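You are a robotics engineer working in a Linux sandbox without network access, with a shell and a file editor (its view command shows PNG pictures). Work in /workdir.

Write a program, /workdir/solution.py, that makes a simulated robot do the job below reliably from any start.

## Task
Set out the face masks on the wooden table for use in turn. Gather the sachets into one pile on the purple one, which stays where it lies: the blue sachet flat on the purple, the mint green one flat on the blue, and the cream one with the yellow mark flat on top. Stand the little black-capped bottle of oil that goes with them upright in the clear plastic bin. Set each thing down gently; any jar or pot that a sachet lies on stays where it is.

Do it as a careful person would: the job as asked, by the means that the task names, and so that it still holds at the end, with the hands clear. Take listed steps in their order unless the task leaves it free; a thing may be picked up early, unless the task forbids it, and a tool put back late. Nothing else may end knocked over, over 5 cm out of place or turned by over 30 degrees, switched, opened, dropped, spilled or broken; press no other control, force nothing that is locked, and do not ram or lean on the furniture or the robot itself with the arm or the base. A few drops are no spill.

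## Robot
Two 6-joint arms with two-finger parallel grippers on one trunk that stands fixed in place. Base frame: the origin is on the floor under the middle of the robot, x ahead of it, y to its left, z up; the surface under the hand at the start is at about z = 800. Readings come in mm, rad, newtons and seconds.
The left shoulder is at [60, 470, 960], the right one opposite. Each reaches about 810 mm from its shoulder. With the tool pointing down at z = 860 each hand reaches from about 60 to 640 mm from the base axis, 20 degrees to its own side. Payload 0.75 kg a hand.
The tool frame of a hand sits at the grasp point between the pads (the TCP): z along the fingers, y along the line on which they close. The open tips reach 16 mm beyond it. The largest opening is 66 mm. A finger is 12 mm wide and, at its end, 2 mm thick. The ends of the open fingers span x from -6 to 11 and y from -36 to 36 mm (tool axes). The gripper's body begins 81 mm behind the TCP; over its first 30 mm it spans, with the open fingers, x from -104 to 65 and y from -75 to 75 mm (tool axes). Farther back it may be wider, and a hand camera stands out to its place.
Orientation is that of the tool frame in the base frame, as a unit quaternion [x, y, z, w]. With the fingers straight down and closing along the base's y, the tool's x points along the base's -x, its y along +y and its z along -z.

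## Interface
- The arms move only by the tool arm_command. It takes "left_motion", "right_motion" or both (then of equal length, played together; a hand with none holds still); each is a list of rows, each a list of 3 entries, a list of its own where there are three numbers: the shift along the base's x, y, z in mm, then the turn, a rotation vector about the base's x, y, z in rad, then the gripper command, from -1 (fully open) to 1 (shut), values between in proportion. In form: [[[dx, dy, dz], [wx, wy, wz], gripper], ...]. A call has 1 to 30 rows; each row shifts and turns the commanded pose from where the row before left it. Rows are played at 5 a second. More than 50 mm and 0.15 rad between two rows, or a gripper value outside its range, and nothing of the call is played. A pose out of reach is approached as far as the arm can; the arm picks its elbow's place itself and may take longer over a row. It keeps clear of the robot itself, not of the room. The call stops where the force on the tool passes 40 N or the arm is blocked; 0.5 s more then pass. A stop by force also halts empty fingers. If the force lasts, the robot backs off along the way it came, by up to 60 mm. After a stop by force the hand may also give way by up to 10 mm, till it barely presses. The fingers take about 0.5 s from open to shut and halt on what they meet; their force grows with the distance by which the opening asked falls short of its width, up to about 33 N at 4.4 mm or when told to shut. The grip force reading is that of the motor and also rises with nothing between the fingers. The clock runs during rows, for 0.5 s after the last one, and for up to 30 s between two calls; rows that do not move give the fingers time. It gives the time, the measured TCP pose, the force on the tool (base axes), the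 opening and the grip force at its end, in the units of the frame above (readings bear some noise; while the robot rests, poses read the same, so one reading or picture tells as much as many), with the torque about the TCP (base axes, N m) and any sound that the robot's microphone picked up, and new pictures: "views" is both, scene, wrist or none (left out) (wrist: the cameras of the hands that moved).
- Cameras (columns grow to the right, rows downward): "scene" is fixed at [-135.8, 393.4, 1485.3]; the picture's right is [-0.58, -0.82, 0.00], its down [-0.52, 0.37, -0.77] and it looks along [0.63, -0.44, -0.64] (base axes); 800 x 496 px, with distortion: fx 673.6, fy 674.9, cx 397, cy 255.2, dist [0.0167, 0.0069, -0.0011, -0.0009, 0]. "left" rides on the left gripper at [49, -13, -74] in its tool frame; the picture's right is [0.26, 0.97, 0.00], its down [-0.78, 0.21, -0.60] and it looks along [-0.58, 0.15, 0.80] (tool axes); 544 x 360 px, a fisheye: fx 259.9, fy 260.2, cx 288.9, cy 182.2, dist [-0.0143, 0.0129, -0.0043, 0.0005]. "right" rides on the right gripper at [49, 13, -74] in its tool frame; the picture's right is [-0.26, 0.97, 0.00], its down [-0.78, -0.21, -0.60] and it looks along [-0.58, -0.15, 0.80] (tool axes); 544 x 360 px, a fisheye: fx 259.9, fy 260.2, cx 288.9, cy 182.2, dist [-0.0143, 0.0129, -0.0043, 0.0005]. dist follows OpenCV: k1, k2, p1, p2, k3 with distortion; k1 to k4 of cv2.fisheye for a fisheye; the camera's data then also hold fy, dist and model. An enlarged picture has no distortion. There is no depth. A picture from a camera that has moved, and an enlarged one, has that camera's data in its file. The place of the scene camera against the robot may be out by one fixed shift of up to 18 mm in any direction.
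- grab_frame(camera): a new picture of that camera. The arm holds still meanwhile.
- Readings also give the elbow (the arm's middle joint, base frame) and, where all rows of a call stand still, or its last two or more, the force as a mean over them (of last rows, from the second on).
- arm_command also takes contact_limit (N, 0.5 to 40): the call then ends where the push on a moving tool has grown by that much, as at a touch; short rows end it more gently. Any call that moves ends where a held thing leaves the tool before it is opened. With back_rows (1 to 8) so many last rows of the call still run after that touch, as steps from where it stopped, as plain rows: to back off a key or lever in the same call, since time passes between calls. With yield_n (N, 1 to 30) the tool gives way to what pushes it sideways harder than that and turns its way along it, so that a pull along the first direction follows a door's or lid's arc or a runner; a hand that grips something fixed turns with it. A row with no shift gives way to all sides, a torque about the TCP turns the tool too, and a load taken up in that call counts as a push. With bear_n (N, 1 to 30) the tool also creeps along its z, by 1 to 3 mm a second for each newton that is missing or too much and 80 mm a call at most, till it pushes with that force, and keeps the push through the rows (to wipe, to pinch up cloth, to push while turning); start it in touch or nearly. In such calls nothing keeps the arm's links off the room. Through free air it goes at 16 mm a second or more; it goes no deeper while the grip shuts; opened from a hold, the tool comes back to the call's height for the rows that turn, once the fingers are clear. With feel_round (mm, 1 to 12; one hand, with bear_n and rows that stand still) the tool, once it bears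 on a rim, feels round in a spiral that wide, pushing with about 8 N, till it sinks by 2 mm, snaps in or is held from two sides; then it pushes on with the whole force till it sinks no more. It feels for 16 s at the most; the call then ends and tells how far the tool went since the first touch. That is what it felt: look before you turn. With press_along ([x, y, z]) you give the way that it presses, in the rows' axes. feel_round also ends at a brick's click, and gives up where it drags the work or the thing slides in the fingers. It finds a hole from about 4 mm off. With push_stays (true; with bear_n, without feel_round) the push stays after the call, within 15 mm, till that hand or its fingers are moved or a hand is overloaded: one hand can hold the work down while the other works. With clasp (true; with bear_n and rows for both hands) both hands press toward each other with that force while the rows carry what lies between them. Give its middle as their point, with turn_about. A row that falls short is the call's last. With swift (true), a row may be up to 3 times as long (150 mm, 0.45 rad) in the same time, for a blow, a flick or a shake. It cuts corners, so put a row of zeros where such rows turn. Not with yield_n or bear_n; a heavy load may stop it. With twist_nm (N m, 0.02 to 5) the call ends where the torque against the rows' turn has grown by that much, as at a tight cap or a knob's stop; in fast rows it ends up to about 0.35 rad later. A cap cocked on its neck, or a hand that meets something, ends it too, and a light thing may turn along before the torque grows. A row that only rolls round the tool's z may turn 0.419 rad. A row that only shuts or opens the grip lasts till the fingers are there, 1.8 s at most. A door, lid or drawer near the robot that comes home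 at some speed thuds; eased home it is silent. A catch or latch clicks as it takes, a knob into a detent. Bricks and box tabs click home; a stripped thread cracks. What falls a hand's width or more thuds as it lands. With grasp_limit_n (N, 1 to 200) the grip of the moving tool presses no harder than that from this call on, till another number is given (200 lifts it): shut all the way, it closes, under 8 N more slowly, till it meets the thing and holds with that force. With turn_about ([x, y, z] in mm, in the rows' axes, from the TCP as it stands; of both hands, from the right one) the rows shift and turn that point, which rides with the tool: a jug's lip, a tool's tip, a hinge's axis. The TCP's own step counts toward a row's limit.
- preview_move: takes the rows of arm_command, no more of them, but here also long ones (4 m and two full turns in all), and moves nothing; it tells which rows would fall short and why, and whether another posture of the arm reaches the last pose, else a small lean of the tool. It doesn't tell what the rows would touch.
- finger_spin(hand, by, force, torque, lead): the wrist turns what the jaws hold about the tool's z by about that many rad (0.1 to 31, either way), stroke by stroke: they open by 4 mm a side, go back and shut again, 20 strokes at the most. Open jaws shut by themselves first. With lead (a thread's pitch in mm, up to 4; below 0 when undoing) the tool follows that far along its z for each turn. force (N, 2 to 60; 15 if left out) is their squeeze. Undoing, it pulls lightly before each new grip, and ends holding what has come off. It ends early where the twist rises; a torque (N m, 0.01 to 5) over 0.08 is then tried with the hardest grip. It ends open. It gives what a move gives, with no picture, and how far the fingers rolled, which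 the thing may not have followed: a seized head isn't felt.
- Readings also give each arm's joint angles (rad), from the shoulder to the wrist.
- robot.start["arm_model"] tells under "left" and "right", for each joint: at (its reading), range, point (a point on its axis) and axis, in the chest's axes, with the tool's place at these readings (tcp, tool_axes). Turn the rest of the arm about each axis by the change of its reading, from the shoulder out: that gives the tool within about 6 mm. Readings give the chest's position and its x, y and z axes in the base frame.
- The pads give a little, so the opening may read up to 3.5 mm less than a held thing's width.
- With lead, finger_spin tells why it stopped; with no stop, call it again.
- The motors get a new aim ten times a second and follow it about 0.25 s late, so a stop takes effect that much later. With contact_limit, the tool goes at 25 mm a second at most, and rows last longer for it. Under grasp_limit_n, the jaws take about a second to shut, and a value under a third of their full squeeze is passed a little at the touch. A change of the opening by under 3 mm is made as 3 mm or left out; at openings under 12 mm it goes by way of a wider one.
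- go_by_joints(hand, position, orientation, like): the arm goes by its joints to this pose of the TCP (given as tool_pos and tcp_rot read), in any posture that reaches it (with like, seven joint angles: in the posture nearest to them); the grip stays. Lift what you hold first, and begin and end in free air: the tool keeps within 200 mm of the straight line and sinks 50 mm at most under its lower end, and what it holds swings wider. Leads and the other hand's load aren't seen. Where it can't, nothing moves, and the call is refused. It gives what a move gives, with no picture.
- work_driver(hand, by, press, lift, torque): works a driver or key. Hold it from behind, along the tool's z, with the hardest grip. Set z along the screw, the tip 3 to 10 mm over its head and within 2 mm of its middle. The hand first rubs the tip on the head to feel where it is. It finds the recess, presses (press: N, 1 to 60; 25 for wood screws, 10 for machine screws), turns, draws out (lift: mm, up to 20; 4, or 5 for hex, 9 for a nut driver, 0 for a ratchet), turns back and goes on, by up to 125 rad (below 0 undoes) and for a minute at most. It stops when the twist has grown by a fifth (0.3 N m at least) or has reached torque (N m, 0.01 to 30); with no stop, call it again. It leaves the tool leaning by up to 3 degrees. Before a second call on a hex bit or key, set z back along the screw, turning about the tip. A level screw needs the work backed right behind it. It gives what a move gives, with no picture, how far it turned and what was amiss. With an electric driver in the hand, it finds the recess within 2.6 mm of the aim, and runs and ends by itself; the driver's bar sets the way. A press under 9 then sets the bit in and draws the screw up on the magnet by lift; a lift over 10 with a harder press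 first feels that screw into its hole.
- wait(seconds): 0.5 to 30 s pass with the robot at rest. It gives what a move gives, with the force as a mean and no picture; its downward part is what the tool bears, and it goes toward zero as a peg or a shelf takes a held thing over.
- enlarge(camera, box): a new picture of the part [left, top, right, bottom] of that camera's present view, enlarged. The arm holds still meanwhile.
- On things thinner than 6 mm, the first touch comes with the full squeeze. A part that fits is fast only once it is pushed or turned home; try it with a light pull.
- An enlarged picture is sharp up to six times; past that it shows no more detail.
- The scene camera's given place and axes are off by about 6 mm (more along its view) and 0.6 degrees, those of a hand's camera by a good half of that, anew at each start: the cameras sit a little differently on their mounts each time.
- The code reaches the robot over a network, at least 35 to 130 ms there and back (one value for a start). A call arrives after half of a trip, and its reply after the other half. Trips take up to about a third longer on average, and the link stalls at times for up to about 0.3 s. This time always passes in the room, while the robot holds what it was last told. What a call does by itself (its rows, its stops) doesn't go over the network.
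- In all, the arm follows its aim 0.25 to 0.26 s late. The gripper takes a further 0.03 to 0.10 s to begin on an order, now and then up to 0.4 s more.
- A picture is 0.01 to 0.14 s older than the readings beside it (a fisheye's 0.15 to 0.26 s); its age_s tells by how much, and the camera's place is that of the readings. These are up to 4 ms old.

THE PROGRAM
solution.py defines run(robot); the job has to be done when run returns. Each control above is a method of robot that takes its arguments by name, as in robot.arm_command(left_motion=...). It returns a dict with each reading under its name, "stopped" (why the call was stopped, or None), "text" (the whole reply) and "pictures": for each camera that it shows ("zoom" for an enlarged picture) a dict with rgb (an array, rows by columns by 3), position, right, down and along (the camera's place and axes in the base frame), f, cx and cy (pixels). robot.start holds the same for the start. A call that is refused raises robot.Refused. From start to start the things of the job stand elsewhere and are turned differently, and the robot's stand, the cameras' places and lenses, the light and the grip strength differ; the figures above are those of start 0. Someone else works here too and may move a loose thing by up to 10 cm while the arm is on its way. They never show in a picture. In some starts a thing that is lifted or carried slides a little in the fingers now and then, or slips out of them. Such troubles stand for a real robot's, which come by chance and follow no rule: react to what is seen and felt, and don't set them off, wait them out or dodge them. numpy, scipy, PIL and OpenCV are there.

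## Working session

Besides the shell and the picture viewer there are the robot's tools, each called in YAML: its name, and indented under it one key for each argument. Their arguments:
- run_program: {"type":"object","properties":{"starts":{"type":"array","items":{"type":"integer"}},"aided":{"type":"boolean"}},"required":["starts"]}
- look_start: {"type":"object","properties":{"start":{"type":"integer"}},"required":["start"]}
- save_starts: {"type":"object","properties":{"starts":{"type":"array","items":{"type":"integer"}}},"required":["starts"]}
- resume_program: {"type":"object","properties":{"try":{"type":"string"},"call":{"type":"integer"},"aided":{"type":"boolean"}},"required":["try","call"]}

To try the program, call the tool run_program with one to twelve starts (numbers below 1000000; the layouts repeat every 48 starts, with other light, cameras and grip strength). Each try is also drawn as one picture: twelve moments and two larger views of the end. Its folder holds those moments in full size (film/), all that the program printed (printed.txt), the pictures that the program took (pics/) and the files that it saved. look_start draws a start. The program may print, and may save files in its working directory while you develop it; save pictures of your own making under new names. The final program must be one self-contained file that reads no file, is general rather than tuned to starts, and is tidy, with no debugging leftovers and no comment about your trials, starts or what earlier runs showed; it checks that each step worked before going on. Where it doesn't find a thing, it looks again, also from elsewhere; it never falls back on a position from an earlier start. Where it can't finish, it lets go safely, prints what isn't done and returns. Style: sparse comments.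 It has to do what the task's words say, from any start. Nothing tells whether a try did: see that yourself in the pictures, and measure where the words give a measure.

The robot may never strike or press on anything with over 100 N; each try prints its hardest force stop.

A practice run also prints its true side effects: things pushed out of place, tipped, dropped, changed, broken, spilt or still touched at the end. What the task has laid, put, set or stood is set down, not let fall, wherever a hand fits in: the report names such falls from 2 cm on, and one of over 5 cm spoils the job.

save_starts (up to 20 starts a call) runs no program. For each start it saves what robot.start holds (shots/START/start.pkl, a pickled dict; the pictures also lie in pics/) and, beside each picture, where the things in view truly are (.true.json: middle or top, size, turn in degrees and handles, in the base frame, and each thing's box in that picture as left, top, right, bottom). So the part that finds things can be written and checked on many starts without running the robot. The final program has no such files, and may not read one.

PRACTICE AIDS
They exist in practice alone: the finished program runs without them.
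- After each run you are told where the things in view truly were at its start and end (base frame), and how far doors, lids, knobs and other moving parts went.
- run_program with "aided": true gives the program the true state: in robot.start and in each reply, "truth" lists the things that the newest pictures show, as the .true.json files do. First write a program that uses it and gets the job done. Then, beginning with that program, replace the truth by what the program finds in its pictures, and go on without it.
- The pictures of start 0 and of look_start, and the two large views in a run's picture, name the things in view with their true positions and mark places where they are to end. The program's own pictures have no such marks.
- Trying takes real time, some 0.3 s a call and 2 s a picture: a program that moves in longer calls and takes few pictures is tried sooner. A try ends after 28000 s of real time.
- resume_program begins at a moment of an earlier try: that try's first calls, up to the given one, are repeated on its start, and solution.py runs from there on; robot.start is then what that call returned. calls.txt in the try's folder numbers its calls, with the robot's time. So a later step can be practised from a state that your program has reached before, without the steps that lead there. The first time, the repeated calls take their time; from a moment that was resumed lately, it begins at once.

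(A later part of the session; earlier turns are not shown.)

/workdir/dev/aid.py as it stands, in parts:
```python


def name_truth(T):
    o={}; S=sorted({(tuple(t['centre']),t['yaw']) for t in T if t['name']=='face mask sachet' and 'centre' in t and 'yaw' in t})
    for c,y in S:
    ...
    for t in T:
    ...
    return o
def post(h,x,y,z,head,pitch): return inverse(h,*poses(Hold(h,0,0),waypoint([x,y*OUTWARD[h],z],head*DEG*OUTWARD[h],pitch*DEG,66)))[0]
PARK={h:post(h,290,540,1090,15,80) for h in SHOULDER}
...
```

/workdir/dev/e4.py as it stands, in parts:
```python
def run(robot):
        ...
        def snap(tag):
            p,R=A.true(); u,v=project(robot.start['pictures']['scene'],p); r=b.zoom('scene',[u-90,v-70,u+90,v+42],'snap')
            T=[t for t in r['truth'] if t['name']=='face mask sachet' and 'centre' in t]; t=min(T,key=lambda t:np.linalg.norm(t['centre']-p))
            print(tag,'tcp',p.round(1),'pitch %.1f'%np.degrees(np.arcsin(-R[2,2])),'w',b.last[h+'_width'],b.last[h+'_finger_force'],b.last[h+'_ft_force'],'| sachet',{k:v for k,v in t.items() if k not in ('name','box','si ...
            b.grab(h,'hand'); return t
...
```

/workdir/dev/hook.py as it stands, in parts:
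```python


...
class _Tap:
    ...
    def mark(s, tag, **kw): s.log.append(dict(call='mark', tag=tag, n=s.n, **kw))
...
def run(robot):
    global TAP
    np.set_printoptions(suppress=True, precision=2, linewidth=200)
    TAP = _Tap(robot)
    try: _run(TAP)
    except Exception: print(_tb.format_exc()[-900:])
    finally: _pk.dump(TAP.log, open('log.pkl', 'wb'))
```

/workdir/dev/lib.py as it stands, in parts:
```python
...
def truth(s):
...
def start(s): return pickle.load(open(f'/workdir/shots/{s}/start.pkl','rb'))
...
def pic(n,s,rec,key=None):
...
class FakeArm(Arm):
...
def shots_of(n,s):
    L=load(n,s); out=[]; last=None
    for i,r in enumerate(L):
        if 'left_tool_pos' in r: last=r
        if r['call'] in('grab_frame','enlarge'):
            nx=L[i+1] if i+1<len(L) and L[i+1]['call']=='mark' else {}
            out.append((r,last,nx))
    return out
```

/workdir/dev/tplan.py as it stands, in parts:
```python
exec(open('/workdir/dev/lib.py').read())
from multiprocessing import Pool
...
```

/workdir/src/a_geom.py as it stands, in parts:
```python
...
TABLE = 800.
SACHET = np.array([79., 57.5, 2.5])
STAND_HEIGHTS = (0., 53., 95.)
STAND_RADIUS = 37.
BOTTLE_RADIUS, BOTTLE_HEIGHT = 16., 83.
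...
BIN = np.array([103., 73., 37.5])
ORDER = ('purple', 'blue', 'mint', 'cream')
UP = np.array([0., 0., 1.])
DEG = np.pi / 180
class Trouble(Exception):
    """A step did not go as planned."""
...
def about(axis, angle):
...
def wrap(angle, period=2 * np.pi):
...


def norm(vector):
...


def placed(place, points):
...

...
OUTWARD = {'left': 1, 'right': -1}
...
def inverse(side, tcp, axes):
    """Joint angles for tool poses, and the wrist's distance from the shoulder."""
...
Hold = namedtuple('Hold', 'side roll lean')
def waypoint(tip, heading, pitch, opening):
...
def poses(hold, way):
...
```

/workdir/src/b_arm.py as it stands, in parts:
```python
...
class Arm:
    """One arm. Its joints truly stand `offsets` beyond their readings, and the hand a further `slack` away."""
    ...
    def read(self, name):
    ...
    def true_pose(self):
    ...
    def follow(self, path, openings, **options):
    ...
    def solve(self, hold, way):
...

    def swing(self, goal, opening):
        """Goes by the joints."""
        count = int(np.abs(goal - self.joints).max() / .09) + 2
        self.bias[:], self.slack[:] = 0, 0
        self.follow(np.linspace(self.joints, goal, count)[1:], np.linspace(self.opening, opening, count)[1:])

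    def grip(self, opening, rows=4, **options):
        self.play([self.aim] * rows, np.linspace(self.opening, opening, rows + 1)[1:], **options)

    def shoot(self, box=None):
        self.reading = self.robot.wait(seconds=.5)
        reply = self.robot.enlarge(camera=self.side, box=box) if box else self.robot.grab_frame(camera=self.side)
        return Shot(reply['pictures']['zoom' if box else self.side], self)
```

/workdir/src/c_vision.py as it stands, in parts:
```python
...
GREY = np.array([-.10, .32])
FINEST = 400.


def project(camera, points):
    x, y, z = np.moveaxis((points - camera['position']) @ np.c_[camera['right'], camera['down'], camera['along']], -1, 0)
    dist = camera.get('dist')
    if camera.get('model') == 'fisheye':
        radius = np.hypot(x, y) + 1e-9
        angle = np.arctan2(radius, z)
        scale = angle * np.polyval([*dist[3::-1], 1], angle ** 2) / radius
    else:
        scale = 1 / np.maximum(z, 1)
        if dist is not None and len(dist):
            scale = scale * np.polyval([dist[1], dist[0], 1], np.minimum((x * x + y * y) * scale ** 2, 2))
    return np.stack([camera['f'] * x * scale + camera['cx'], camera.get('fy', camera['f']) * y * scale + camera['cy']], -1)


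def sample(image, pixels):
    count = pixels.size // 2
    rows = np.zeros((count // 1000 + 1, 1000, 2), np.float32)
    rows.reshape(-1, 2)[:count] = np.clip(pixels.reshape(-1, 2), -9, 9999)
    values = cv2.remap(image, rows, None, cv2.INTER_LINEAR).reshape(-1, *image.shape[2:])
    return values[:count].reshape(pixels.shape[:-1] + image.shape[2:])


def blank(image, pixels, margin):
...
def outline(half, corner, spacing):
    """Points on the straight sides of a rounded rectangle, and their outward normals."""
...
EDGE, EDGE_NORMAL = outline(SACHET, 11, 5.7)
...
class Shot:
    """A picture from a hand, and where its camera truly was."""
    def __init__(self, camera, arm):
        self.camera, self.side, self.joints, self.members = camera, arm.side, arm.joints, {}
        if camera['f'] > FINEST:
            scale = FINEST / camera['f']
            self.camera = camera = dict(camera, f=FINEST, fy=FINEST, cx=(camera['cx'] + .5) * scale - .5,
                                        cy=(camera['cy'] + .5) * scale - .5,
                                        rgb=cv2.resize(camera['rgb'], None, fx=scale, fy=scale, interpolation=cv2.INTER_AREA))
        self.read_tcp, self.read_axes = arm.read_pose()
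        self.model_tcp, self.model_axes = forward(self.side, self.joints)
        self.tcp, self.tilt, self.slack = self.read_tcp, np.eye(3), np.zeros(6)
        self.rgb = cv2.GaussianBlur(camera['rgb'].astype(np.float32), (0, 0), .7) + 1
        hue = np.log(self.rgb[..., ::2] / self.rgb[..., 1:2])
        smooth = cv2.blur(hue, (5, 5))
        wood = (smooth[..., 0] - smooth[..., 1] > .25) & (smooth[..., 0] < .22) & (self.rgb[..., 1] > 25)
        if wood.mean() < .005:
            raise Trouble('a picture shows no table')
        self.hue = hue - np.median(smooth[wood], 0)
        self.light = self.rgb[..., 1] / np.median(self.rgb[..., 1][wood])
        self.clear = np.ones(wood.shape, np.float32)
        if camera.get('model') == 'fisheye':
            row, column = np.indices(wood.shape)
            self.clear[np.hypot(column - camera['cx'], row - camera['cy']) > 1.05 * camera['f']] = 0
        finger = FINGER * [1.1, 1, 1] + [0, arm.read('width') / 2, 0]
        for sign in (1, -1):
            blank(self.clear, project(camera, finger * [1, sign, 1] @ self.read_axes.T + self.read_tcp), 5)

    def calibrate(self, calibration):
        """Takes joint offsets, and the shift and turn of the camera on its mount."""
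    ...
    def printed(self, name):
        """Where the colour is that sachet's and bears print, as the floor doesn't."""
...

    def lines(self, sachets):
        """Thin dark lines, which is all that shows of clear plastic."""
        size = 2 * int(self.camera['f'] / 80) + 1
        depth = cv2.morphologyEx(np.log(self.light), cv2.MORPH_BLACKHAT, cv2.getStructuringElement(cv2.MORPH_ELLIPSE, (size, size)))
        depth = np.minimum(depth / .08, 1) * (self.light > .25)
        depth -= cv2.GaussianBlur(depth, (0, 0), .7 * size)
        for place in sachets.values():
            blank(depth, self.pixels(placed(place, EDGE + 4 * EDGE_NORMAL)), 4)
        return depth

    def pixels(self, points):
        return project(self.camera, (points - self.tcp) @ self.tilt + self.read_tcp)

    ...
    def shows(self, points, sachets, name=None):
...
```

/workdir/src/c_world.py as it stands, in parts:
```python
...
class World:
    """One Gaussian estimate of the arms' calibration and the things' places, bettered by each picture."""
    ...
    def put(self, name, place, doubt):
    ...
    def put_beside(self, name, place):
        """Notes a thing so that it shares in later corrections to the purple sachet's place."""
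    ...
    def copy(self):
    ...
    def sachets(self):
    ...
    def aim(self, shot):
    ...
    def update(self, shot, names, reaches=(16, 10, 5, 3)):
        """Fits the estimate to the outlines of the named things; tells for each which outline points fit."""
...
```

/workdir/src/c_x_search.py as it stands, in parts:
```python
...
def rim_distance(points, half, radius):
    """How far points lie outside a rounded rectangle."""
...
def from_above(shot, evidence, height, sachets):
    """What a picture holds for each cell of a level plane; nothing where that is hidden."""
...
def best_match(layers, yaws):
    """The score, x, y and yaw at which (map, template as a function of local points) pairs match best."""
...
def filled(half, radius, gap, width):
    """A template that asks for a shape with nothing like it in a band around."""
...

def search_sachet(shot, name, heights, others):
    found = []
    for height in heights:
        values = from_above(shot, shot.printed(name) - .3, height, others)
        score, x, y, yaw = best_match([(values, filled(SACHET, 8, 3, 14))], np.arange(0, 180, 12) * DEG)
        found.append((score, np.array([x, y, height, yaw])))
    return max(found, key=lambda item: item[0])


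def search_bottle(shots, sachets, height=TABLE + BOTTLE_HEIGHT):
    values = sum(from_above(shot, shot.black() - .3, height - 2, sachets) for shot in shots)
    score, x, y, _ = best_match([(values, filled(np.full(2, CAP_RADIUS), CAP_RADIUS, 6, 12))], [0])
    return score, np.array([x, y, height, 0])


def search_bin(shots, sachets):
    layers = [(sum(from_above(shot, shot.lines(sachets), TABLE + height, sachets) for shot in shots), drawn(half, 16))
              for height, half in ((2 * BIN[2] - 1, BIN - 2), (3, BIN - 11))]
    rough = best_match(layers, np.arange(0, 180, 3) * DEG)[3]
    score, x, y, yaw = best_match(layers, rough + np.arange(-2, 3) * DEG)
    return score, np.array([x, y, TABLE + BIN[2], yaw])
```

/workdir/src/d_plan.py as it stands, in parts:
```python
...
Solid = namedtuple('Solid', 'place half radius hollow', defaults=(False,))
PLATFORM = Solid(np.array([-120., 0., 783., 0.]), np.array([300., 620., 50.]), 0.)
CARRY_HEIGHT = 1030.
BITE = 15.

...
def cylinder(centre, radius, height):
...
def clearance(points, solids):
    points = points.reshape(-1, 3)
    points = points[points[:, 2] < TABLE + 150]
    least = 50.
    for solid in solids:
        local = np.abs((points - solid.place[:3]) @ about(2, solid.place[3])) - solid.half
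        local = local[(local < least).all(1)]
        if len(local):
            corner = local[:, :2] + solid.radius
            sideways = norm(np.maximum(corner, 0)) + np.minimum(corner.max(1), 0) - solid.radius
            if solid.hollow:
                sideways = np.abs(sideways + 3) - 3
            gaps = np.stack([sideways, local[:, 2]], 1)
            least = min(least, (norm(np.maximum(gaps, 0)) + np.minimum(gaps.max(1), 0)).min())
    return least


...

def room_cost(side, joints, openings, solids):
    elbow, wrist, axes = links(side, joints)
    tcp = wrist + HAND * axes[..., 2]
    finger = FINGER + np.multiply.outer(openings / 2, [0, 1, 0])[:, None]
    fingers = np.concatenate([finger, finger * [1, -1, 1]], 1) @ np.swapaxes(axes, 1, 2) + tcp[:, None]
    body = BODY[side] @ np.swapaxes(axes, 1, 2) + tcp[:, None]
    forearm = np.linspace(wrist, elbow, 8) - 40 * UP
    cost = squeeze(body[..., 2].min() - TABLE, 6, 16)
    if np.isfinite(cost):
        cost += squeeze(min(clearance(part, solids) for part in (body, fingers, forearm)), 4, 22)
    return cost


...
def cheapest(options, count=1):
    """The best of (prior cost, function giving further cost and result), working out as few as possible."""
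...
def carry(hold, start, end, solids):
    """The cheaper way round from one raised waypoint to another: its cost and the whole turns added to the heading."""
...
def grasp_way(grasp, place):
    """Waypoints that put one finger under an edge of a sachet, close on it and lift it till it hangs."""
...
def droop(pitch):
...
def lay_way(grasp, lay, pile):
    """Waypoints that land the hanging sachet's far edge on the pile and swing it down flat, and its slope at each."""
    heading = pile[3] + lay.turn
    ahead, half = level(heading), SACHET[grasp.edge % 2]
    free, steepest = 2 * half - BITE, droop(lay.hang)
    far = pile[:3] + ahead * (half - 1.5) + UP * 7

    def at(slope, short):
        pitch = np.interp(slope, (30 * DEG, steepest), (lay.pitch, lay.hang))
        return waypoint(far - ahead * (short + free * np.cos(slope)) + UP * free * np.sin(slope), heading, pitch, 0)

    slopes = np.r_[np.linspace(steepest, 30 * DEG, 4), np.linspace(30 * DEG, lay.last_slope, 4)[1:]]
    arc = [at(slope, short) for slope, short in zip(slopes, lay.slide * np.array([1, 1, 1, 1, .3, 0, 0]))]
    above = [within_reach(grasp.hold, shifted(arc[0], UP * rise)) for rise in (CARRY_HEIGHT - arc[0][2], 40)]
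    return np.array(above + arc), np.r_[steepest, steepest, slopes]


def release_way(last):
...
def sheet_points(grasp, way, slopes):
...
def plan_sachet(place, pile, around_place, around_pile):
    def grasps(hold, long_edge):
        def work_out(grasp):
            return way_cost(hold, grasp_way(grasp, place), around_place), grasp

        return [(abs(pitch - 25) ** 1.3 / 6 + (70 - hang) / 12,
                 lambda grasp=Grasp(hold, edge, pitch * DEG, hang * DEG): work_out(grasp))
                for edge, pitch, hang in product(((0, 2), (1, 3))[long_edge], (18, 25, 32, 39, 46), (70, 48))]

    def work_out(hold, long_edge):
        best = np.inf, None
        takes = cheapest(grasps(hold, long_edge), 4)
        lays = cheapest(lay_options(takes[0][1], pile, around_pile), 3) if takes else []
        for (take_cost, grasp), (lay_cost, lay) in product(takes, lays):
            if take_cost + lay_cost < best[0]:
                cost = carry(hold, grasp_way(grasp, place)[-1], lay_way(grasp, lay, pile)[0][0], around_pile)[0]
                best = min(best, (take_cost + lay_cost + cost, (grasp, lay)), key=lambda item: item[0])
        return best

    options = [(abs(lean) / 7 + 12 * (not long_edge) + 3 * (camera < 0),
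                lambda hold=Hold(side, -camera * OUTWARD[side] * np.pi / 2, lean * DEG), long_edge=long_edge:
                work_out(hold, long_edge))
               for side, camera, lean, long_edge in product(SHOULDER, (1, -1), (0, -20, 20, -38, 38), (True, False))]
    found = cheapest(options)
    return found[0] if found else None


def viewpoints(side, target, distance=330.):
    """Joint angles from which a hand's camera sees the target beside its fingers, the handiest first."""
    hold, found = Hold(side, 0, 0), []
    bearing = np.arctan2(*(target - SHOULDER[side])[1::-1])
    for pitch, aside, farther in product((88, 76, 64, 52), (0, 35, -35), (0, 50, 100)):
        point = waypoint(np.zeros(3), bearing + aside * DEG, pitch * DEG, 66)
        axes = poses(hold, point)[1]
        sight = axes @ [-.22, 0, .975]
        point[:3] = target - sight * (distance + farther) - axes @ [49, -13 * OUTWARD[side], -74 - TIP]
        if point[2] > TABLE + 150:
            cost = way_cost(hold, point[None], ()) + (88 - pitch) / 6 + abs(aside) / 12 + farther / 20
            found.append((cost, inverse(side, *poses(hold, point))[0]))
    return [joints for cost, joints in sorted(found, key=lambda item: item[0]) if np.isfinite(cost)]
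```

```bash
cd /workdir; cat > /tmp/a.py <<'E'
exec(open('/workdir/dev/lib.py').read())
acc={}
offs=np.arange(-18,9,2.)
for s in [7,10,15,28,36,42,17,44]:
    T=truth(s); w=World()
    for n in ORDER: w.put(n,T[n],[.5,.5,.5,.005])
    for r,last,m in shots_of(13,s):
        if r['call']!='grab_frame': continue
        sh=Shot(pic(13,s,r),FakeArm(m['side'],last)); w.aim(sh); w.update(sh,ORDER)
        if sh.side=='left': continue
        P,N=outline(BIN,25,5)
        k=cv2.getStructuringElement(cv2.MORPH_ELLIPSE,(7,7))
        def feat(d,sc):
            d=np.minimum(d/sc,1); return d-cv2.GaussianBlur(d,(0,0),5)
        F={'dark':sh.lines({}),'bright':feat(cv2.morphologyEx(np.log(sh.light),cv2.MORPH_TOPHAT,k),.08),'grey':feat(cv2.morphologyEx(np.ascontiguousarray(sh.hue[...,1]),cv2.MORPH_TOPHAT,k),.08)}
        for z in (875,872,803,800):
            for ax in (0,1):
                sel=np.abs(N[:,ax])>.5
                Q=placed(T['bin'],(P[sel][None]+offs[:,None,None]*N[sel][None])); Q[...,2]=z
                ok=sh.shows(Q,w.sachets).all(0)
                for f,im in F.items(): acc.setdefault((z,ax,f),[]).append(sample(im,sh.pixels(Q))[:,ok])
print(' '*20,offs)
for k,v in acc.items(): print('%-20s'%str(k),(100*np.concatenate(v,1).mean(1)).round())
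E
python /tmp/a.py
```

```text
                     [-18. -16. -14. -12. -10.  -8.  -6.  -4.  -2.   0.   2.   4.   6.   8.]
(875, 0, 'dark')     [-3. -4. -1.  1.  1. -2.  5. 21. 25.  9. -9. -9. -6. -4.]
(875, 0, 'bright')   [ 2.  3.  0. -0.  2.  8.  8.  0. -9. -7.  5.  7.  2. -2.]
(875, 0, 'grey')     [ 2.  1.  1.  0. -2. -1. -0. -1.  2.  7.  5. -1. -3. -3.]
(875, 1, 'dark')     [-2. -3. -5. -6. -7. -4.  4. 16. 21. 10. -4. -7. -4. -2.]
(875, 1, 'bright')   [-1. -1. -2. -1.  0.  1. -1.  0.  2.  2.  4.  5.  1. -2.]
(875, 1, 'grey')     [ 0. -1. -2. -1. -3. -6. -8.  1. 18. 19.  3. -6. -5. -3.]
(872, 0, 'dark')     [-1. -6. -5. -3.  1.  0. -3.  6. 29. 29.  1. -9. -7. -6.]
(872, 0, 'bright')   [ 1.  4.  2.  1. -1.  2.  9. 10. -4. -9. -1.  5.  3.  1.]
(872, 0, 'grey')     [-0.  1.  1.  1. -0. -2. -0.  0.  2.  5.  5.  0. -4. -3.]
(872, 1, 'dark')     [-2. -3. -4. -5. -7. -6. -5.  6. 26. 21.  1. -7. -5. -3.]
(872, 1, 'bright')   [-1. -1. -1. -2. -1.  0.  1.  0. -3.  3.  7.  5.  2. -1.]
(872, 1, 'grey')     [ 0. -1. -1. -1. -2. -5. -7. -2. 12. 16.  8. -1. -4. -3.]
(803, 0, 'dark')     [ -4.  -6.  -5.  16.  34.  27.   3. -11. -12.  -7.  -4.  -5.  -4.  -3.]
(803, 0, 'bright')   [ 0.  4.  6. -0. -9. -8.  0.  8. 10.  5.  0. -2. -2. -1.]
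(803, 0, 'grey')     [-1. -0.  3.  8. 11.  8. -1. -5. -3. -2. -3. -3. -1. -1.]
(803, 1, 'dark')     [-6. -9. -6.  7. 16. 13.  9.  5. -2. -4. -4. -3. -2.  1.]
(803, 1, 'bright')   [ 3.  3. -0. -5. -2. -3. -1.  4.  6.  4. -0. -2. -0.  0.]
(803, 1, 'grey')     [-6. -9. -5.  7. 22. 20.  3. -8. -7. -4. -2. -1. -1. -1.]
(800, 0, 'dark')     [ -3.  -6.  -9.  -1.  25.  33.  17.  -4. -11.  -8.  -5.  -5.  -5.  -5.]
(800, 0, 'bright')   [ 0.  4.  5.  1. -7. -7. -4.  4.  9.  8.  3. -1. -1. -1.]
(800, 0, 'grey')     [ 0.  0. -1.  2.  9. 10.  4. -1. -2. -2. -3. -3. -2. -1.]
(800, 1, 'dark')     [-7. -7. -5.  2. 12. 15. 10.  5. -0. -2. -3. -4. -3. -0.]
(800, 1, 'bright')   [ 4.  3. -1. -4. -3. -3. -2.  2.  6.  5.  1. -1. -1. -0.]
(800, 1, 'grey')     [-6. -8. -7.  3. 18. 21.  9. -5. -8. -4. -2. -2. -2. -1.]
```

```bash
cd /workdir; python - <<'E'
s=open('/workdir/src/c_vision.py').read()
a=s.index("        if camera['f'] > FINEST:"); b=s.index("        self.read_tcp, self.read_axes")
s=s[:a]+s[b:]
s=s.replace("FINEST = 400.\n","")
a=s.index('    def lines('); b=s.index('    def pixels(')
s=s[:a]+'''    def lines(self, sachets):
        """Thin dark or grey lines, which is all that shows of clear plastic."""
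        kernel = cv2.getStructuringElement(cv2.MORPH_ELLIPSE, (7, 7))
        depth = sum(weight * np.minimum(cv2.morphologyEx(image, cv2.MORPH_BLACKHAT, kernel) / .08, 1)
                    for image, weight in ((np.log(self.light), 1), (-self.hue[..., 1], .7))) * (self.light > .25)
        depth -= cv2.GaussianBlur(depth, (0, 0), 5)
        for place in sachets.values():
            blank(depth, self.pixels(placed(place, EDGE + 4 * EDGE_NORMAL)), 4)
        return depth

'''+s[b:]
a=s.index("    dist = camera.get('dist')"); b=s.index("def sample(")
s=s[:a]+'''    radius = np.hypot(x, y) + 1e-9
    angle = np.arctan2(radius, z)
    scale = angle * np.polyval([*camera['dist'][3::-1], 1], angle ** 2) / radius
    return np.stack([camera['f'] * x * scale + camera['cx'], camera['fy'] * y * scale + camera['cy']], -1)


'''+s[b:]
s=s.replace('''        self.clear = np.ones(wood.shape, np.float32)
        if camera.get('model') == 'fisheye':
            row, column = np.indices(wood.shape)
            self.clear[np.hypot(column - camera['cx'], row - camera['cy']) > 1.05 * camera['f']] = 0
''','''        row, column = np.indices(wood.shape)
        self.clear = (np.hypot(column - camera['cx'], row - camera['cy']) < 1.05 * camera['f']).astype(np.float32)
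''')
open('/workdir/src/c_vision.py','w').write(s)

s=open('/workdir/src/b_arm.py').read()
a=s.index('    def shoot(')
s=s[:a]+'''    def pause(self, seconds=.5):
        self.reading = self.robot.wait(seconds=seconds)

    def shoot(self):
        self.pause()
        return Shot(self.robot.grab_frame(camera=self.side)['pictures'][self.side], self)
'''
a=s.index('    def swing('); b=s.index('    def grip(')
s=s[:a]+'''    def swing(self, goal, opening, solids):
        """Goes by the joints, with the shoulder raised on the way as far as is needed to clear things."""
        count = int(np.abs(goal - self.joints).max() / .09) + 3
        straight, arch = np.linspace(self.joints, goal, count), np.sin(np.linspace(0, np.pi, count)) ** .6
        paths = [straight - np.outer(arch, [0, lift, 0, 0, 0, 0]) for lift in (0, .12, .25, .4)]
        path = min(paths, key=lambda path: room_cost(self.side, path + self.offsets, np.full(count, 66.), solids, 45))
        self.bias[:], self.slack[:] = 0, 0
        self.follow(path[1:], np.linspace(self.opening, opening, count)[1:])

'''+s[b:]
open('/workdir/src/b_arm.py','w').write(s)

s=open('/workdir/src/d_plan.py').read()
s=s.replace("def room_cost(side, joints, openings, solids):","def room_cost(side, joints, openings, solids, ample=22):").replace("(body, fingers, forearm)), 4, 22)","(body, fingers, forearm)), 4, ample)")
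s=s.replace("BITE = 15.","BITE, SLIP = 18., 3.")
s=s.replace("    found = cheapest(options)\n    return found[0] if found else None\n","    found = cheapest(options)\n    if not found:\n        raise Trouble('there is no way to take the sachet to the pile')\n    return found[0][1]\n")
s=s.replace('''    free, steepest = 2 * half - BITE, droop(lay.hang)
    far = pile[:3] + ahead * (half - 1.5) + UP * 7
''','''    free, steepest = 2 * half - BITE + SLIP, droop(lay.hang)
    far = pile[:3] + ahead * (half - 3) + UP * 7
''')
s=s.replace("def viewpoints(side, target, distance=330.):","def viewpoints(side, target, distance):")
s=s.replace("    return [joints for cost, joints in sorted(found, key=lambda item: item[0]) if np.isfinite(cost)]","    return [view for view in found if np.isfinite(view[0])]")
s=s.replace("found.append((cost, inverse(side, *poses(hold, point))[0]))","found.append((cost, side, inverse(side, *poses(hold, point))[0]))")
s=s.replace('"""Joint angles from which a hand\'s camera sees the target beside its fingers, the handiest first."""','"""The cost, side and joint angles of postures in which a hand\'s camera has the target in clear view."""')
s=s.replace('''            corner = local[:, :2] + solid.radius
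            sideways = norm(np.maximum(corner, 0)) + np.minimum(corner.max(1), 0) - solid.radius
''','''            sideways = rim_distance(local, solid.half, solid.radius)
''').replace('''        local = np.abs((points - solid.place[:3]) @ about(2, solid.place[3])) - solid.half
        local = local[(local < least).all(1)]
''','''        local = np.abs((points - solid.place[:3]) @ about(2, solid.place[3]))
        local = local[(local < solid.half + least).all(1)]
''').replace("gaps = np.stack([sideways, local[:, 2]], 1)","gaps = np.stack([sideways, local[:, 2] - solid.half[2]], 1)")
open('/workdir/src/d_plan.py','w').write(s)

s=open('/workdir/src/c_x_search.py').read()
a=s.index('def search_sachet('); b=s.index('def search_bottle(')
s=s[:a]+'''def search_sachet(shot, name, heights, others):
    """The best score and place for each height, best first."""
    found, evidence = [], shot.printed(name) - .3
    for height in heights:
        values = from_above(shot, evidence, height, others)
        score, x, y, yaw = best_match([(values, filled(SACHET, 8, 3, 14))], np.arange(0, 180, 12) * DEG)
        found.append((score, np.array([x, y, height, yaw])))
    return sorted(found, key=lambda item: -item[0])


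'''+s[b:]
s=s.replace("((2 * BIN[2] - 1, BIN - 2), (3, BIN - 11))","((2 * BIN[2] - 3, BIN - 1), (3, BIN - 10))")
s+='''

def sides_seen(points):
    return sum((np.abs(points[:, axis] - sign * SACHET[axis]) < .1).sum() >= 4 for axis in (0, 1) for sign in (1, -1))
'''
open('/workdir/src/c_x_search.py','w').write(s)
E
cat > src/e_job.py <<'E'


# ---------------------------------------------------------------- the job

OVERVIEW = ((400, 220), (570, 170), (420, -10), (380, -150), (510, -170))
WIDER = ((300, 80), (640, 20), (330, 340), (560, 350), (330, -280), (720, 200), (450, 480), (470, -320))
LOOSE = [30, 30, 20, .4]


class Job:
    def __init__(self, robot):
        self.world, self.shots, self.hints, self.stands, self.piled = World(), [], {}, {}, ['purple']
        self.arms = {side: Arm(robot, side) for side in SHOULDER}
        self.out, self.empty_force = {'left', 'right'}, {}

    def solids(self, without=None):
        world = self.world
        solids = [PLATFORM] + [stand for name, stand in self.stands.items() if name != without]
        for name, place in world.sachets.items():
            if name != without and place[2] > TABLE + 30:
                solids += [Solid(place, SACHET, 8.), cylinder(place, STAND_RADIUS, place[2] - TABLE)]
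        if 'bottle' in world.known and without != 'bottle':
            solids.append(cylinder(world['bottle'], BOTTLE_RADIUS, BOTTLE_HEIGHT))
        if 'bin' in world.known:
            solids.append(Solid(world['bin'], BIN, 16., without == 'bottle'))
        return solids

    def park(self, side):
        rest = waypoint([290, 540 * OUTWARD[side], 1090], 15 * DEG * OUTWARD[side], 80 * DEG, 66)
        self.arms[side].swing(inverse(side, *poses(Hold(side, 0, 0), rest))[0], 66, self.solids())
        self.out.discard(side)

    def use(self, side):
        for other in self.out - {side}:
            self.park(other)
        self.out.add(side)
        return self.arms[side]

    # ---- looking

    def identify(self, shot, name):
        """Looks for a sachet all over a picture; only a whole outline tells its height."""
        on_table = name == 'purple'
        heights = TABLE + SACHET[2] + np.array(STAND_HEIGHTS[:1] if on_table else STAND_HEIGHTS)
        doubt, slack = [30, 30, .5 if on_table else 20, .4], shot.slack
        for score, place in search_sachet(shot, name, heights, self.world.sachets):
            if score < .25:
                return
            self.hints[name] = max(self.hints.get(name, (0,)), (score, *place[:3]))
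            trial = self.world.copy()
            trial.put(name, place, doubt)
            points = trial.update(shot, list(trial.sachets))[name]
            shot.slack = slack
            shot.calibrate(self.world[shot.side])
            if score > .45 and len(points) >= 40 and sides_seen(points) >= (3 if on_table else 4):
                self.world.put(name, trial[name], doubt)
                return

    def look(self, arm, watch=None, held=None, seek=()):
        """Takes a picture into the estimate. Tells whether the watched sachet shows where it is thought to be."""
        shot = arm.shoot()
        if held is not None:
            shot.calibrate(self.world[arm.side])
            blank(shot.clear, shot.pixels(held), 12)
        self.world.aim(shot)
        for name in seek:
            if name not in self.world.known:
                self.identify(shot, name)
        worlds = [self.world]
        if watch in self.world.known:
            worlds.append(self.world.copy())
            worlds[1].put(watch, self.world[watch], [15, 15, 3, .2])
        fits, first = [], shot.slack
        for world in worlds:
            shot.slack = first
            shot.calibrate(world[arm.side])
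            fits.append((len(world.update(shot, list(world.sachets)).get(watch, ())), shot.slack))
        moved = fits[-1][0] > 1.15 * fits[0][0] + 6
        self.world, (count, shot.slack) = worlds[moved], fits[moved]
        shot.calibrate(self.world[arm.side])
        arm.offsets, arm.slack = self.world[arm.side][:6], shot.slack[:3].copy()
        self.shots.append(shot)
        if watch in self.world.known:
            return count >= .4 * shot.shows(placed(self.world[watch], EDGE), self.world.sachets, watch).sum() and count > 12
        return False

    def view(self, target, distance=340., choice=0, **options):
        views = [(cost + 3 * (side not in self.out), side, joints)
                 for side in SHOULDER for cost, side, joints in viewpoints(side, np.array(target, float), distance)]
        if not views:
            return False
        _, side, joints = sorted(views, key=lambda view: view[0])[choice % len(views)]
        arm = self.use(side)
        arm.swing(joints - arm.offsets, 66, self.solids())
        return self.look(arm, **options)

    def find_sachet(self, name):
        spots = iter(OVERVIEW + WIDER)
        for attempt in range(18):
            if name in self.world.known:
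                return
            hint = self.hints.pop(name, None)
            if hint and attempt % 4 < 3:
                self.view(hint[1:], 380, 3 * (attempt % 4), seek=[name])
            else:
                self.view([*next(spots, OVERVIEW[0]), TABLE + 30], 400, seek=[name])
        if name not in self.world.known:
            raise Trouble(f'the {name} sachet is not to be seen')

    def recent(self, count):
        for shot in self.shots[-count:]:
            shot.calibrate(self.world[shot.side])
        return self.shots[-count:]

    def survey(self):
        for spot in OVERVIEW:
            self.view([*spot, TABLE + 30], 400, seek=ORDER)
        for name in ORDER:
            self.find_sachet(name)
        shots = self.recent(len(self.shots))
        self.world.put_beside('bottle', search_bottle(shots, self.world.sachets)[1])
        self.world.put_beside('bin', search_bin(shots, self.world.sachets)[1])

    # ---- sachets

    def holds(self, arm):
        return arm.read('width') > .5 or arm.read('finger_force') > self.empty_force[arm.side] + 3

    def pile(self):
        places = np.array([self.world[name] for name in self.piled])
        return np.r_[places[:, :2].mean(0), TABLE + SACHET[2] * (2 * len(places) - 1), places[0, 3]]

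    def pick(self, name, grasp):
        arm, hold = self.use(grasp.hold.side), grasp.hold

        def way():
            return grasp_way(grasp, self.world[name])

        arm.swing(arm.solve(hold, way()[:1])[0], 46, self.solids())
        if arm.side not in self.empty_force:
            arm.grip(0)
            arm.pause(1)
            self.empty_force[arm.side] = arm.read('finger_force')
            arm.grip(46)
        for step in range(3):
            if not self.look(arm, watch=name) and step < 2:
                raise Trouble(f'the {name} sachet is not where it was')
            arm.go(hold, way()[step:step + 2], 12 if step < 2 else 8, exact=step > 0)
        way, place = way(), self.world[name]
        arm.go(hold, way[3:5], 3)
        arm.grip(0)
        arm.pause()
        self.world.known.discard(name)
        self.stands[name] = cylinder(place, STAND_RADIUS, place[2] - SACHET[2] - TABLE)
        if not self.holds(arm):
            raise Trouble(f'the fingers missed the {name} sachet')
        way[4, 5] = 0
        arm.go(hold, way[4:])
        return way[-1]

    def lay(self, name, grasp, lay, raised):
        arm, hold = self.arms[grasp.hold.side], grasp.hold
        carried = carry(hold, raised, lay_way(grasp, lay, self.pile())[0][0], self.solids())[1]
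        arm.slack[:] = 0
        arm.go(hold, carried, 20)
        for step in range(2):
            way, slopes = lay_way(grasp, lay, self.pile())
            self.look(arm, watch=self.piled[-1], held=sheet_points(grasp, way[step:step + 1], slopes[step:step + 1]))
            way = lay_way(grasp, lay, self.pile())[0]
            arm.go(hold, way[1:] if step else way[:2], 8 if step else 12, exact=True)
        away = release_way(way[-1])
        arm.go(hold, away[:2], 6)
        arm.go(hold, away[1:3], 5)
        arm.go(hold, away[2:], 15)
        pile = self.pile()
        self.world.put(name, pile + [0, 0, 2 * SACHET[2], lay.turn - grasp.edge * np.pi / 2], [12, 12, 1, .15])
        self.view(pile[:3], 300, watch=name)
        self.piled.append(name)

    def stack(self, name):
        grasp, lay = plan_sachet(self.world[name], self.pile(), self.solids(name), self.solids(name) + [
            cylinder(self.world[name], STAND_RADIUS, self.world[name][2] - TABLE)])
        self.lay(name, grasp, lay, self.pick(name, grasp))

    def do(self):
        self.use('left')
        self.survey()
        for name in ORDER[1:]:
            self.stack(name)


def run(robot):
    Job(robot).do()
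E
cat > dev/spy.py <<'E'


def _spy():
    def err(p,t): return '(%d,%d,%d,%d)'%(*(p[:3]-t[:3]).round(),round(wrap(p[3]-t[3],np.pi)/DEG))
    def woken(near):
        T=[t for t in (TAP.truth or []) if t['name']=='face mask sachet' and 'corners' in t]
        return min(T,key=lambda t:norm(np.array(t['centre'])-near)) if T else None
    look0=Job.look
    def look(self,arm,**kw):
        r=look0(self,arm,**kw); w=self.world
        TAP.mark('look',side=arm.side,kw={k:v for k,v in kw.items()},ok=r,mean=w.mean.copy(),known=set(w.known),slack=self.shots[-1].slack,spread=w.spread.copy())
        if kw.get('watch') and not r: print('  watch',kw['watch'],'failed at',TAP.n)
        return r
    Job.look=look
    survey0=Job.survey
    def survey(self):
        survey0(self)
        if TAP.truth:
            T=name_truth(TAP.start['truth']); T['bottle']=T.get('bottle',np.zeros(4))+[0,0,43,0]
            print('survey',len(self.shots),' '.join(n[:2]+err(self.world[n],T[n]) for n in T if n in self.world.known))
    Job.survey=survey
    pick0=Job.pick
    def pick(self,name,g):
        print(name,'%s%s%+d h%+d p%d/%d'%(g.hold.side[0],'u' if g.hold.roll*OUTWARD[g.hold.side]<0 else 'd',round(g.hold.lean/DEG),round(wrap(self.world[name][3]+g.edge*np.pi/2)/DEG),round(g.pitch/DEG),round(g.hang/DEG)),end=' ')
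        TAP.mark('pick',name=name,grasp=tuple(g[1:])); return pick0(self,name,g)
    Job.pick=pick
    go0=Arm.go
    def go(self,hold,way,*a,**kw):
        go0(self,hold,way,*a,**kw)
        if TAP.truth and self.opening==0 and BITES:
            TAP.grab_frame(camera=self.side); p,R=self.true_pose(); tip=p+15*R[:,2]; t=woken(tip)
            if t is not None and norm(t['centre']-tip)<110:
                C=(np.array(t['corners'])-tip)@R; C=C[np.argsort(norm(C[:,1:]) )]; a,b=C[0],C[1]; d=(b-a)/norm(b-a); m=(a+b)/2
                print('[%.0f|%.0f|%.0f]'%((m-d*(m@d))[2],m@d*np.sign(d[0]),np.degrees(np.arctan(d[2]/d[0]))),end='')
    Arm.go=go
    lay0=Job.lay
    def lay(self,name,g,l,raised):
        pile=self.pile()
        try: lay0(self,name,g,l,raised)
        finally: print(' > %+d a%d p%d/%d s%d z%d'%(round(wrap(pile[3]+l.turn)/DEG),round(abs(wrap(l.turn-g.edge*np.pi/2,np.pi))/DEG),round(l.pitch/DEG),round(l.hang/DEG),l.slide,round(l.last_slope/DEG)),end=' ')
        H=about(2,pile[3]+l.turn); print('seen',((self.world[name]-self.world['purple'])[:3]@H)[:2].round(),end=' ')
        t=woken(pile[:3]+[0,0,5])
        if t: print('true',((np.array(t['centre'])-name_truth(TAP.start['truth'])['purple'][:3])@H).round(),end='')
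        print()
    Job.lay=lay
BITES=True
_spy()
E
python - <<'E'
s=open('/workdir/dev/aid.py').read()
open('/workdir/dev/aid.py','w').write(s[:s.index('def post(')])
s=open('/workdir/dev/hook.py').read()
s=s.replace("    except Exception: print(_tb.format_exc()[-900:])","    except Trouble as e: print('TROUBLE',TAP.n,e)\n    except Exception: print(_tb.format_exc()[-900:])")
open('/workdir/dev/hook.py','w').write(s)
E
dev/mk.sh dev/aid.py dev/spy.py
```

```text
(no output)
```

run_program:
  starts: [1,3,4,29,35,21]
  aided: true

```text
start 1: the program ran to its end; ended at 229 s after 136 calls; force stops 0; side effects: none; picture: runs/014_start1/film.png
truly, at the start (base frame, mm): oil dropper bottle middle [400.0, 49.0, 840.0], turned -90.0 degrees; clear organiser bin top [535.0, -164.0, 803.0], turned 178.0 degrees; face mask sachet middle [370.0, -91.0, 897.0], turned -90.0 degrees; face mask sachet middle [559.0, 69.0, 802.0], turned -168.0 degrees; face mask sachet middle [580.0, 259.0, 855.0], turned -90.0 degrees; face mask sachet middle [380.0, 189.0, 855.0], turned -90.0 degrees; clay mask jar middle [380.0, 189.0, 825.0], turned -90.0 degrees; lid middle [400.0, 49.0, 874.0], turned -90.0 degrees; cotton bud pot middle [370.0, -91.0, 847.0], turned -90.0 degrees; face cream jar middle [580.0, 259.0, 825.0], turned -90.0 degrees; clear organiser bin middle [535.0, -164.0, 837.0], turned 178.0 degrees
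truly, at the end (base frame, mm): oil dropper bottle middle [400.0, 49.0, 840.0], turned -90.0 degrees; clear organiser bin top [535.0, -164.0, 803.0], turned 178.0 degrees; face mask sachet middle [567.0, 68.0, 807.0]; face mask sachet middle [559.0, 69.0, 802.0], turned -168.0 degrees; face mask sachet middle [569.0, 65.0, 811.0]; face mask sachet middle [571.0, 59.0, 815.0]; lid middle [400.0, 49.0, 874.0], turned -90.0 degrees; lid middle [380.0, 188.0, 848.0], turned -90.0 degrees; lid middle [579.0, 261.0, 848.0], turned -91.0 degrees; clay mask jar middle [380.0, 188.0, 825.0], turned -90.0 degrees; face cream jar middle [579.0, 261.0, 825.0], turned -91.0 degrees; cotton bud pot middle [370.0, -88.0, 847.0], turned -90.0 degrees; clear organiser bin middle [535.0, -164.0, 837.0], turned 178.0 degrees; dial middle [-50.0, -720.0, 868.0], turned to 0.0 degrees (shut 0.0, open 355.0)
truly, parts that move: dial turns from 0 (shut) to 355 (open) degrees: 0 at the start, 0 to 0 on the way, 0 at the end
survey 5 bl(1,-2,0,0) cr(3,-1,0,0) pu(4,-2,0,0) mi(3,-1,0,0) bo(0,1,0,0) bi(2,-4,0,0)
blue ru+0 h+90 p25/70 [21|-3|-89][-11|5|17][-10|7|9][-11|5|3] > +42 a30 p47/50 s40 z14 seen [ 4. -4.] true [ 4. -4.  4.]
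mint lu+0 h-90 p25/70 [-14|2|-1][-12|-1|-3][-13|-2|-4][-13|-1|-4] > -18 a30 p57/57 s0 z14 seen [ 7. -0.] true [ 9. -0.  8.]
cream lu+0 h-90 p25/70 [-13|4|7][-9|4|-7][-10|3|-4][-5|4|-4] > -18 a30 p57/57 s40 z14 seen [12. -6.] true [11. -1.  8.]

start 3: the program ran to its end; ended at 83 s after 46 calls; force stops 0; side effects: mask blueberry was dropped, not set down; face mask sachet was let fall 10 cm into its place; picture: runs/014_start3/film.png
truly, at the start (base frame, mm): oil dropper bottle middle [350.0, 66.0, 840.0], turned -90.0 degrees; clear organiser bin top [451.0, -131.0, 803.0], turned 4.0 degrees; face mask sachet middle [320.0, -74.0, 897.0], turned -90.0 degrees; face mask sachet middle [555.0, 116.0, 802.0], turned -172.0 degrees; face mask sachet middle [530.0, 276.0, 855.0], turned -90.0 degrees; face mask sachet middle [330.0, 206.0, 855.0], turned -90.0 degrees; clay mask jar middle [330.0, 206.0, 825.0], turned -90.0 degrees; cotton bud pot middle [320.0, -74.0, 847.0], turned -90.0 degrees; lid middle [350.0, 66.0, 874.0], turned -90.0 degrees; clear organiser bin middle [451.0, -131.0, 837.0], turned 4.0 degrees
truly, at the end (base frame, mm): oil dropper bottle middle [350.0, 66.0, 840.0], turned -90.0 degrees; clear organiser bin top [451.0, -131.0, 803.0], turned 4.0 degrees; face mask sachet middle [638.0, 98.0, 805.0]; face mask sachet middle [557.0, 103.0, 803.0]; face mask sachet middle [530.0, 276.0, 855.0], turned -90.0 degrees; face mask sachet middle [330.0, 206.0, 855.0], turned -90.0 degrees; lid middle [350.0, 66.0, 874.0], turned -90.0 degrees; clear organiser bin middle [451.0, -131.0, 837.0], turned 4.0 degrees; cotton bud pot middle [320.0, -78.0, 847.0], turned -90.0 degrees
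survey 6 bl(7,-1,1,0) cr(6,0,2,0) mi(7,0,0,0) pu(8,-1,0,0) bo(5,2,0,0) bi(6,-2,0,-1)
blue lu+0 h-90 p39/48 [29|2|63][56|-12|59] > -2 a10 p57/57 s0 z14 TROUBLE 46 the left arm stopped: stopped in row 1 (left hand): the held thing left the tool; the commanded pose is now the measured one

start 4: the program ran to its end; ended at 66 s after 35 calls; force stops 0; side effects: none; picture: runs/014_start4/film.png
truly, at the start (base frame, mm): oil dropper bottle middle [450.0, 66.0, 840.0], turned -90.0 degrees; clear organiser bin top [564.0, -148.0, 803.0], turned -175.0 degrees; face mask sachet middle [420.0, -74.0, 897.0], turned -90.0 degrees; face mask sachet middle [615.0, 119.0, 802.0], turned 141.0 degrees; face mask sachet middle [630.0, 276.0, 855.0], turned -90.0 degrees; face mask sachet middle [430.0, 206.0, 855.0], turned -90.0 degrees; clay mask jar middle [430.0, 206.0, 825.0], turned -90.0 degrees; lid middle [450.0, 66.0, 874.0], turned -90.0 degrees; cotton bud pot middle [420.0, -74.0, 847.0], turned -90.0 degrees; face cream jar middle [630.0, 276.0, 825.0], turned -90.0 degrees; clear organiser bin middle [564.0, -148.0, 837.0], turned -175.0 degrees
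truly, at the end (base frame, mm): oil dropper bottle middle [450.0, 66.0, 840.0], turned -90.0 degrees; clear organiser bin top [564.0, -148.0, 803.0], turned -175.0 degrees; face mask sachet middle [420.0, -93.0, 894.0]; face mask sachet middle [615.0, 119.0, 802.0], turned 141.0 degrees; face mask sachet middle [630.0, 276.0, 855.0], turned -90.0 degrees; face mask sachet middle [430.0, 206.0, 855.0], turned -90.0 degrees; cotton bud pot middle [420.0, -78.0, 847.0], turned -90.0 degrees; lid middle [450.0, 66.0, 874.0], turned -90.0 degrees; clear organiser bin middle [564.0, -148.0, 837.0], turned -175.0 degrees; clay mask jar middle [430.0, 206.0, 825.0], turned -90.0 degrees; face cream jar middle [630.0, 276.0, 825.0], turned -90.0 degrees
survey 5 bl(4,0,1,0) cr(1,1,0,1) pu(4,2,0,1) mi(1,4,0,1) bo(2,2,0,0) bi(6,0,0,0)
blue lu+0 h-90 p39/48 TROUBLE 35 the fingers missed the blue sachet

start 29: the program ran to its end; ended at 208 s after 129 calls; force stops 0; side effects: none; picture: runs/014_start29/film.png
truly, at the start (base frame, mm): oil dropper bottle middle [450.0, 49.0, 840.0], turned -90.0 degrees; clear organiser bin top [556.0, -184.0, 803.0], turned 178.0 degrees; face mask sachet middle [420.0, -91.0, 897.0], turned -90.0 degrees; face mask sachet middle [618.0, 62.0, 802.0], turned 44.0 degrees; face mask sachet middle [630.0, 259.0, 855.0], turned -90.0 degrees; face mask sachet middle [430.0, 189.0, 855.0], turned -90.0 degrees; cotton bud pot middle [420.0, -91.0, 847.0], turned -90.0 degrees; lid middle [450.0, 49.0, 874.0], turned -90.0 degrees; clay mask jar middle [430.0, 189.0, 825.0], turned -90.0 degrees; clear organiser bin middle [556.0, -184.0, 837.0], turned 178.0 degrees; face cream jar middle [630.0, 259.0, 825.0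], turned -90.0 degrees
truly, at the end (base frame, mm): oil dropper bottle middle [450.0, 49.0, 840.0], turned -90.0 degrees; clear organiser bin top [556.0, -184.0, 803.0], turned 178.0 degrees; face mask sachet middle [602.0, 8.0, 811.0]; face mask sachet middle [598.0, 27.0, 806.0]; face mask sachet middle [594.0, 38.0, 813.0]; face mask sachet middle [600.0, 71.0, 809.0]; lid middle [450.0, 49.0, 874.0], turned -90.0 degrees; face cream jar middle [630.0, 258.0, 825.0], turned -90.0 degrees; lid middle [630.0, 258.0, 848.0], turned -90.0 degrees; clay mask jar middle [430.0, 188.0, 825.0], turned -90.0 degrees; lid middle [430.0, 188.0, 848.0], turned -90.0 degrees; cotton bud pot middle [420.0, -90.0, 847.0], turned -90.0 degrees; clear organiser bin middle [556.0, -184.0, 837.0], turned 178.0 degrees; dial middle [0.0, -720.0, 868.0], turned to 0.0 degrees (shut 0.0, open 355.0); kitchen timer middle [0.0, -720.0, 837.0], turned -170.0 degrees
truly, parts that move: dial turns from 0 (shut) to 355 (open) degrees: 0 at the start, 0 to 0 on the way, 0 at the end
survey 5 bl(2,-5,0,0) cr(2,-4,-1,0) pu(4,-3,0,0) mi(1,-2,0,0) bo(0,-4,0,0) bi(4,-6,0,1)
blue ru+0 h+90 p25/70 [24|-1|85][33|34|-23][-10|4|-17][-10|4|0] > +34 a10 p38/40 s40 z14 seen [ 2. -2.] true [ 4. -1.  4.]
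mint lu-20 h-90 p25/70 [-7|0|-10][-7|3|-17][-7|6|-25][-9|6|-20]  watch mint failed at 100
 > -76 a60 p57/57 s40 z2 seen [19. -4.] true [ 21. -21.   8.]
cream lu+0 h-89 p25/70 [-13|-5|-5][-10|-3|2][-4|-6|-1] > -56 a80 p47/50 s40 z2 TROUBLE 129 the left arm stopped: stopped in row 1 (left hand): the held thing left the tool; the commanded pose is now the measured one

start 35: the program ran to its end; ended at 106 s after 57 calls; force stops 0; side effects: mask blueberry is still touched; mask blueberry was dropped, not set down; face mask sachet was let fall 13 cm into its place; picture: runs/014_start35/film.png
truly, at the start (base frame, mm): oil dropper bottle middle [283.0, -10.0, 840.0], turned -90.0 degrees; clear organiser bin top [419.0, -242.0, 803.0], turned 93.0 degrees; face mask sachet middle [253.0, -150.0, 897.0], turned -90.0 degrees; face mask sachet middle [476.0, -7.0, 802.0], turned -95.0 degrees; face mask sachet middle [463.0, 200.0, 855.0], turned -90.0 degrees; face mask sachet middle [263.0, 130.0, 855.0], turned -90.0 degrees; clear organiser bin middle [419.0, -242.0, 837.0], turned 93.0 degrees; cotton bud pot middle [253.0, -150.0, 847.0], turned -90.0 degrees; lid middle [283.0, -10.0, 874.0], turned -90.0 degrees; clay mask jar middle [263.0, 130.0, 825.0], turned -90.0 degrees; face cream jar middle [463.0, 200.0, 825.0], turned -90.0 degrees
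truly, at the end (base frame, mm): oil dropper bottle middle [283.0, -10.0, 840.0], turned -90.0 degrees; clear organiser bin top [419.0, -242.0, 803.0], turned 93.0 degrees; face mask sachet middle [196.0, -41.0, 827.0]; face mask sachet middle [476.0, -7.0, 802.0], turned -95.0 degrees; face mask sachet middle [463.0, 200.0, 855.0], turned -90.0 degrees; face mask sachet middle [263.0, 130.0, 855.0], turned -90.0 degrees; cotton bud pot middle [253.0, -150.0, 847.0], turned -90.0 degrees; lid middle [283.0, -10.0, 874.0], turned -90.0 degrees; clear organiser bin middle [419.0, -242.0, 837.0], turned 93.0 degrees; clay mask jar middle [263.0, 130.0, 825.0], turned -90.0 degrees; face cream jar middle [463.0, 200.0, 825.0], turned -90.0 degrees
survey 11 bl(0,-6,3,0) cr(-1,-1,6,0) mi(1,-1,-1,0) pu(2,-5,0,0) bo(0,-2,0,0) bi(4,-10,0,-2)
blue lu+0 h-90 p39/48 TROUBLE 57 the left arm stopped: stopped in row 14 (left hand): the held thing left the tool; the commanded pose is now the measured one

start 21: the program ran to its end; ended at 211 s after 133 calls; force stops 0; side effects: none; picture: runs/014_start21/film.png
truly, at the start (base frame, mm): oil dropper bottle middle [400.0, 69.0, 840.0], turned -90.0 degrees; clear organiser bin top [527.0, -109.0, 803.0], turned 2.0 degrees; face mask sachet middle [370.0, -71.0, 897.0], turned -90.0 degrees; face mask sachet middle [536.0, 114.0, 802.0], turned 62.0 degrees; face mask sachet middle [580.0, 279.0, 855.0], turned -90.0 degrees; face mask sachet middle [380.0, 209.0, 855.0], turned -90.0 degrees; cotton bud pot middle [370.0, -71.0, 847.0], turned -90.0 degrees; lid middle [400.0, 69.0, 874.0], turned -90.0 degrees; clear organiser bin middle [527.0, -109.0, 837.0], turned 2.0 degrees; clay mask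 jar middle [380.0, 209.0, 825.0], turned -90.0 degrees; face cream jar middle [580.0, 279.0, 825.0], turned -90.0 degrees
truly, at the end (base frame, mm): oil dropper bottle middle [400.0, 69.0, 840.0], turned -90.0 degrees; clear organiser bin top [527.0, -109.0, 803.0], turned 2.0 degrees; face mask sachet middle [537.0, 89.0, 807.0]; face mask sachet middle [536.0, 114.0, 802.0], turned 62.0 degrees; face mask sachet middle [528.0, 95.0, 811.0]; face mask sachet middle [557.0, 91.0, 814.0]; lid middle [400.0, 69.0, 874.0], turned -90.0 degrees; lid middle [380.0, 208.0, 848.0], turned -90.0 degrees; lid middle [580.0, 279.0, 848.0], turned -90.0 degrees; clay mask jar middle [380.0, 208.0, 825.0], turned -90.0 degrees; face cream jar middle [580.0, 279.0, 825.0], turned -90.0 degrees; cotton bud pot middle [370.0, -71.0, 847.0], turned -90.0 degrees; clear organiser bin middle [527.0, -109.0, 837.0], turned 2.0 degrees
survey 5 bl(-2,-1,1,-1) cr(2,0,0,-1) pu(1,-2,0,0) mi(3,-1,1,-1) bo(0,1,0,0) bi(-2,-4,0,-1)
blue ld-20 h-1 p25/48 [-2|4|88][-16|-2|81][-14|3|59][-14|-3|-2] > +2 a30 p67/80 s40 z14 seen [  3. -21.] true [  2. -22.   4.]
mint lu-20 h-91 p25/70 [-10|8|-24][-14|-3|80][-19|5|77][-5|9|-20] > -118 a0 p67/80 s0 z14 seen [20.  3.] true [22. 13.  4.]
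cream lu-20 h-90 p25/70   watch cream failed at 106
[6|5|-86][-0|10|-7][6|3|-76][-15|-2|8]  watch cream failed at 133
 > -118 a0 p57/75 s0 z14 seen [21. 20.] true [21.  2.  8.]
```

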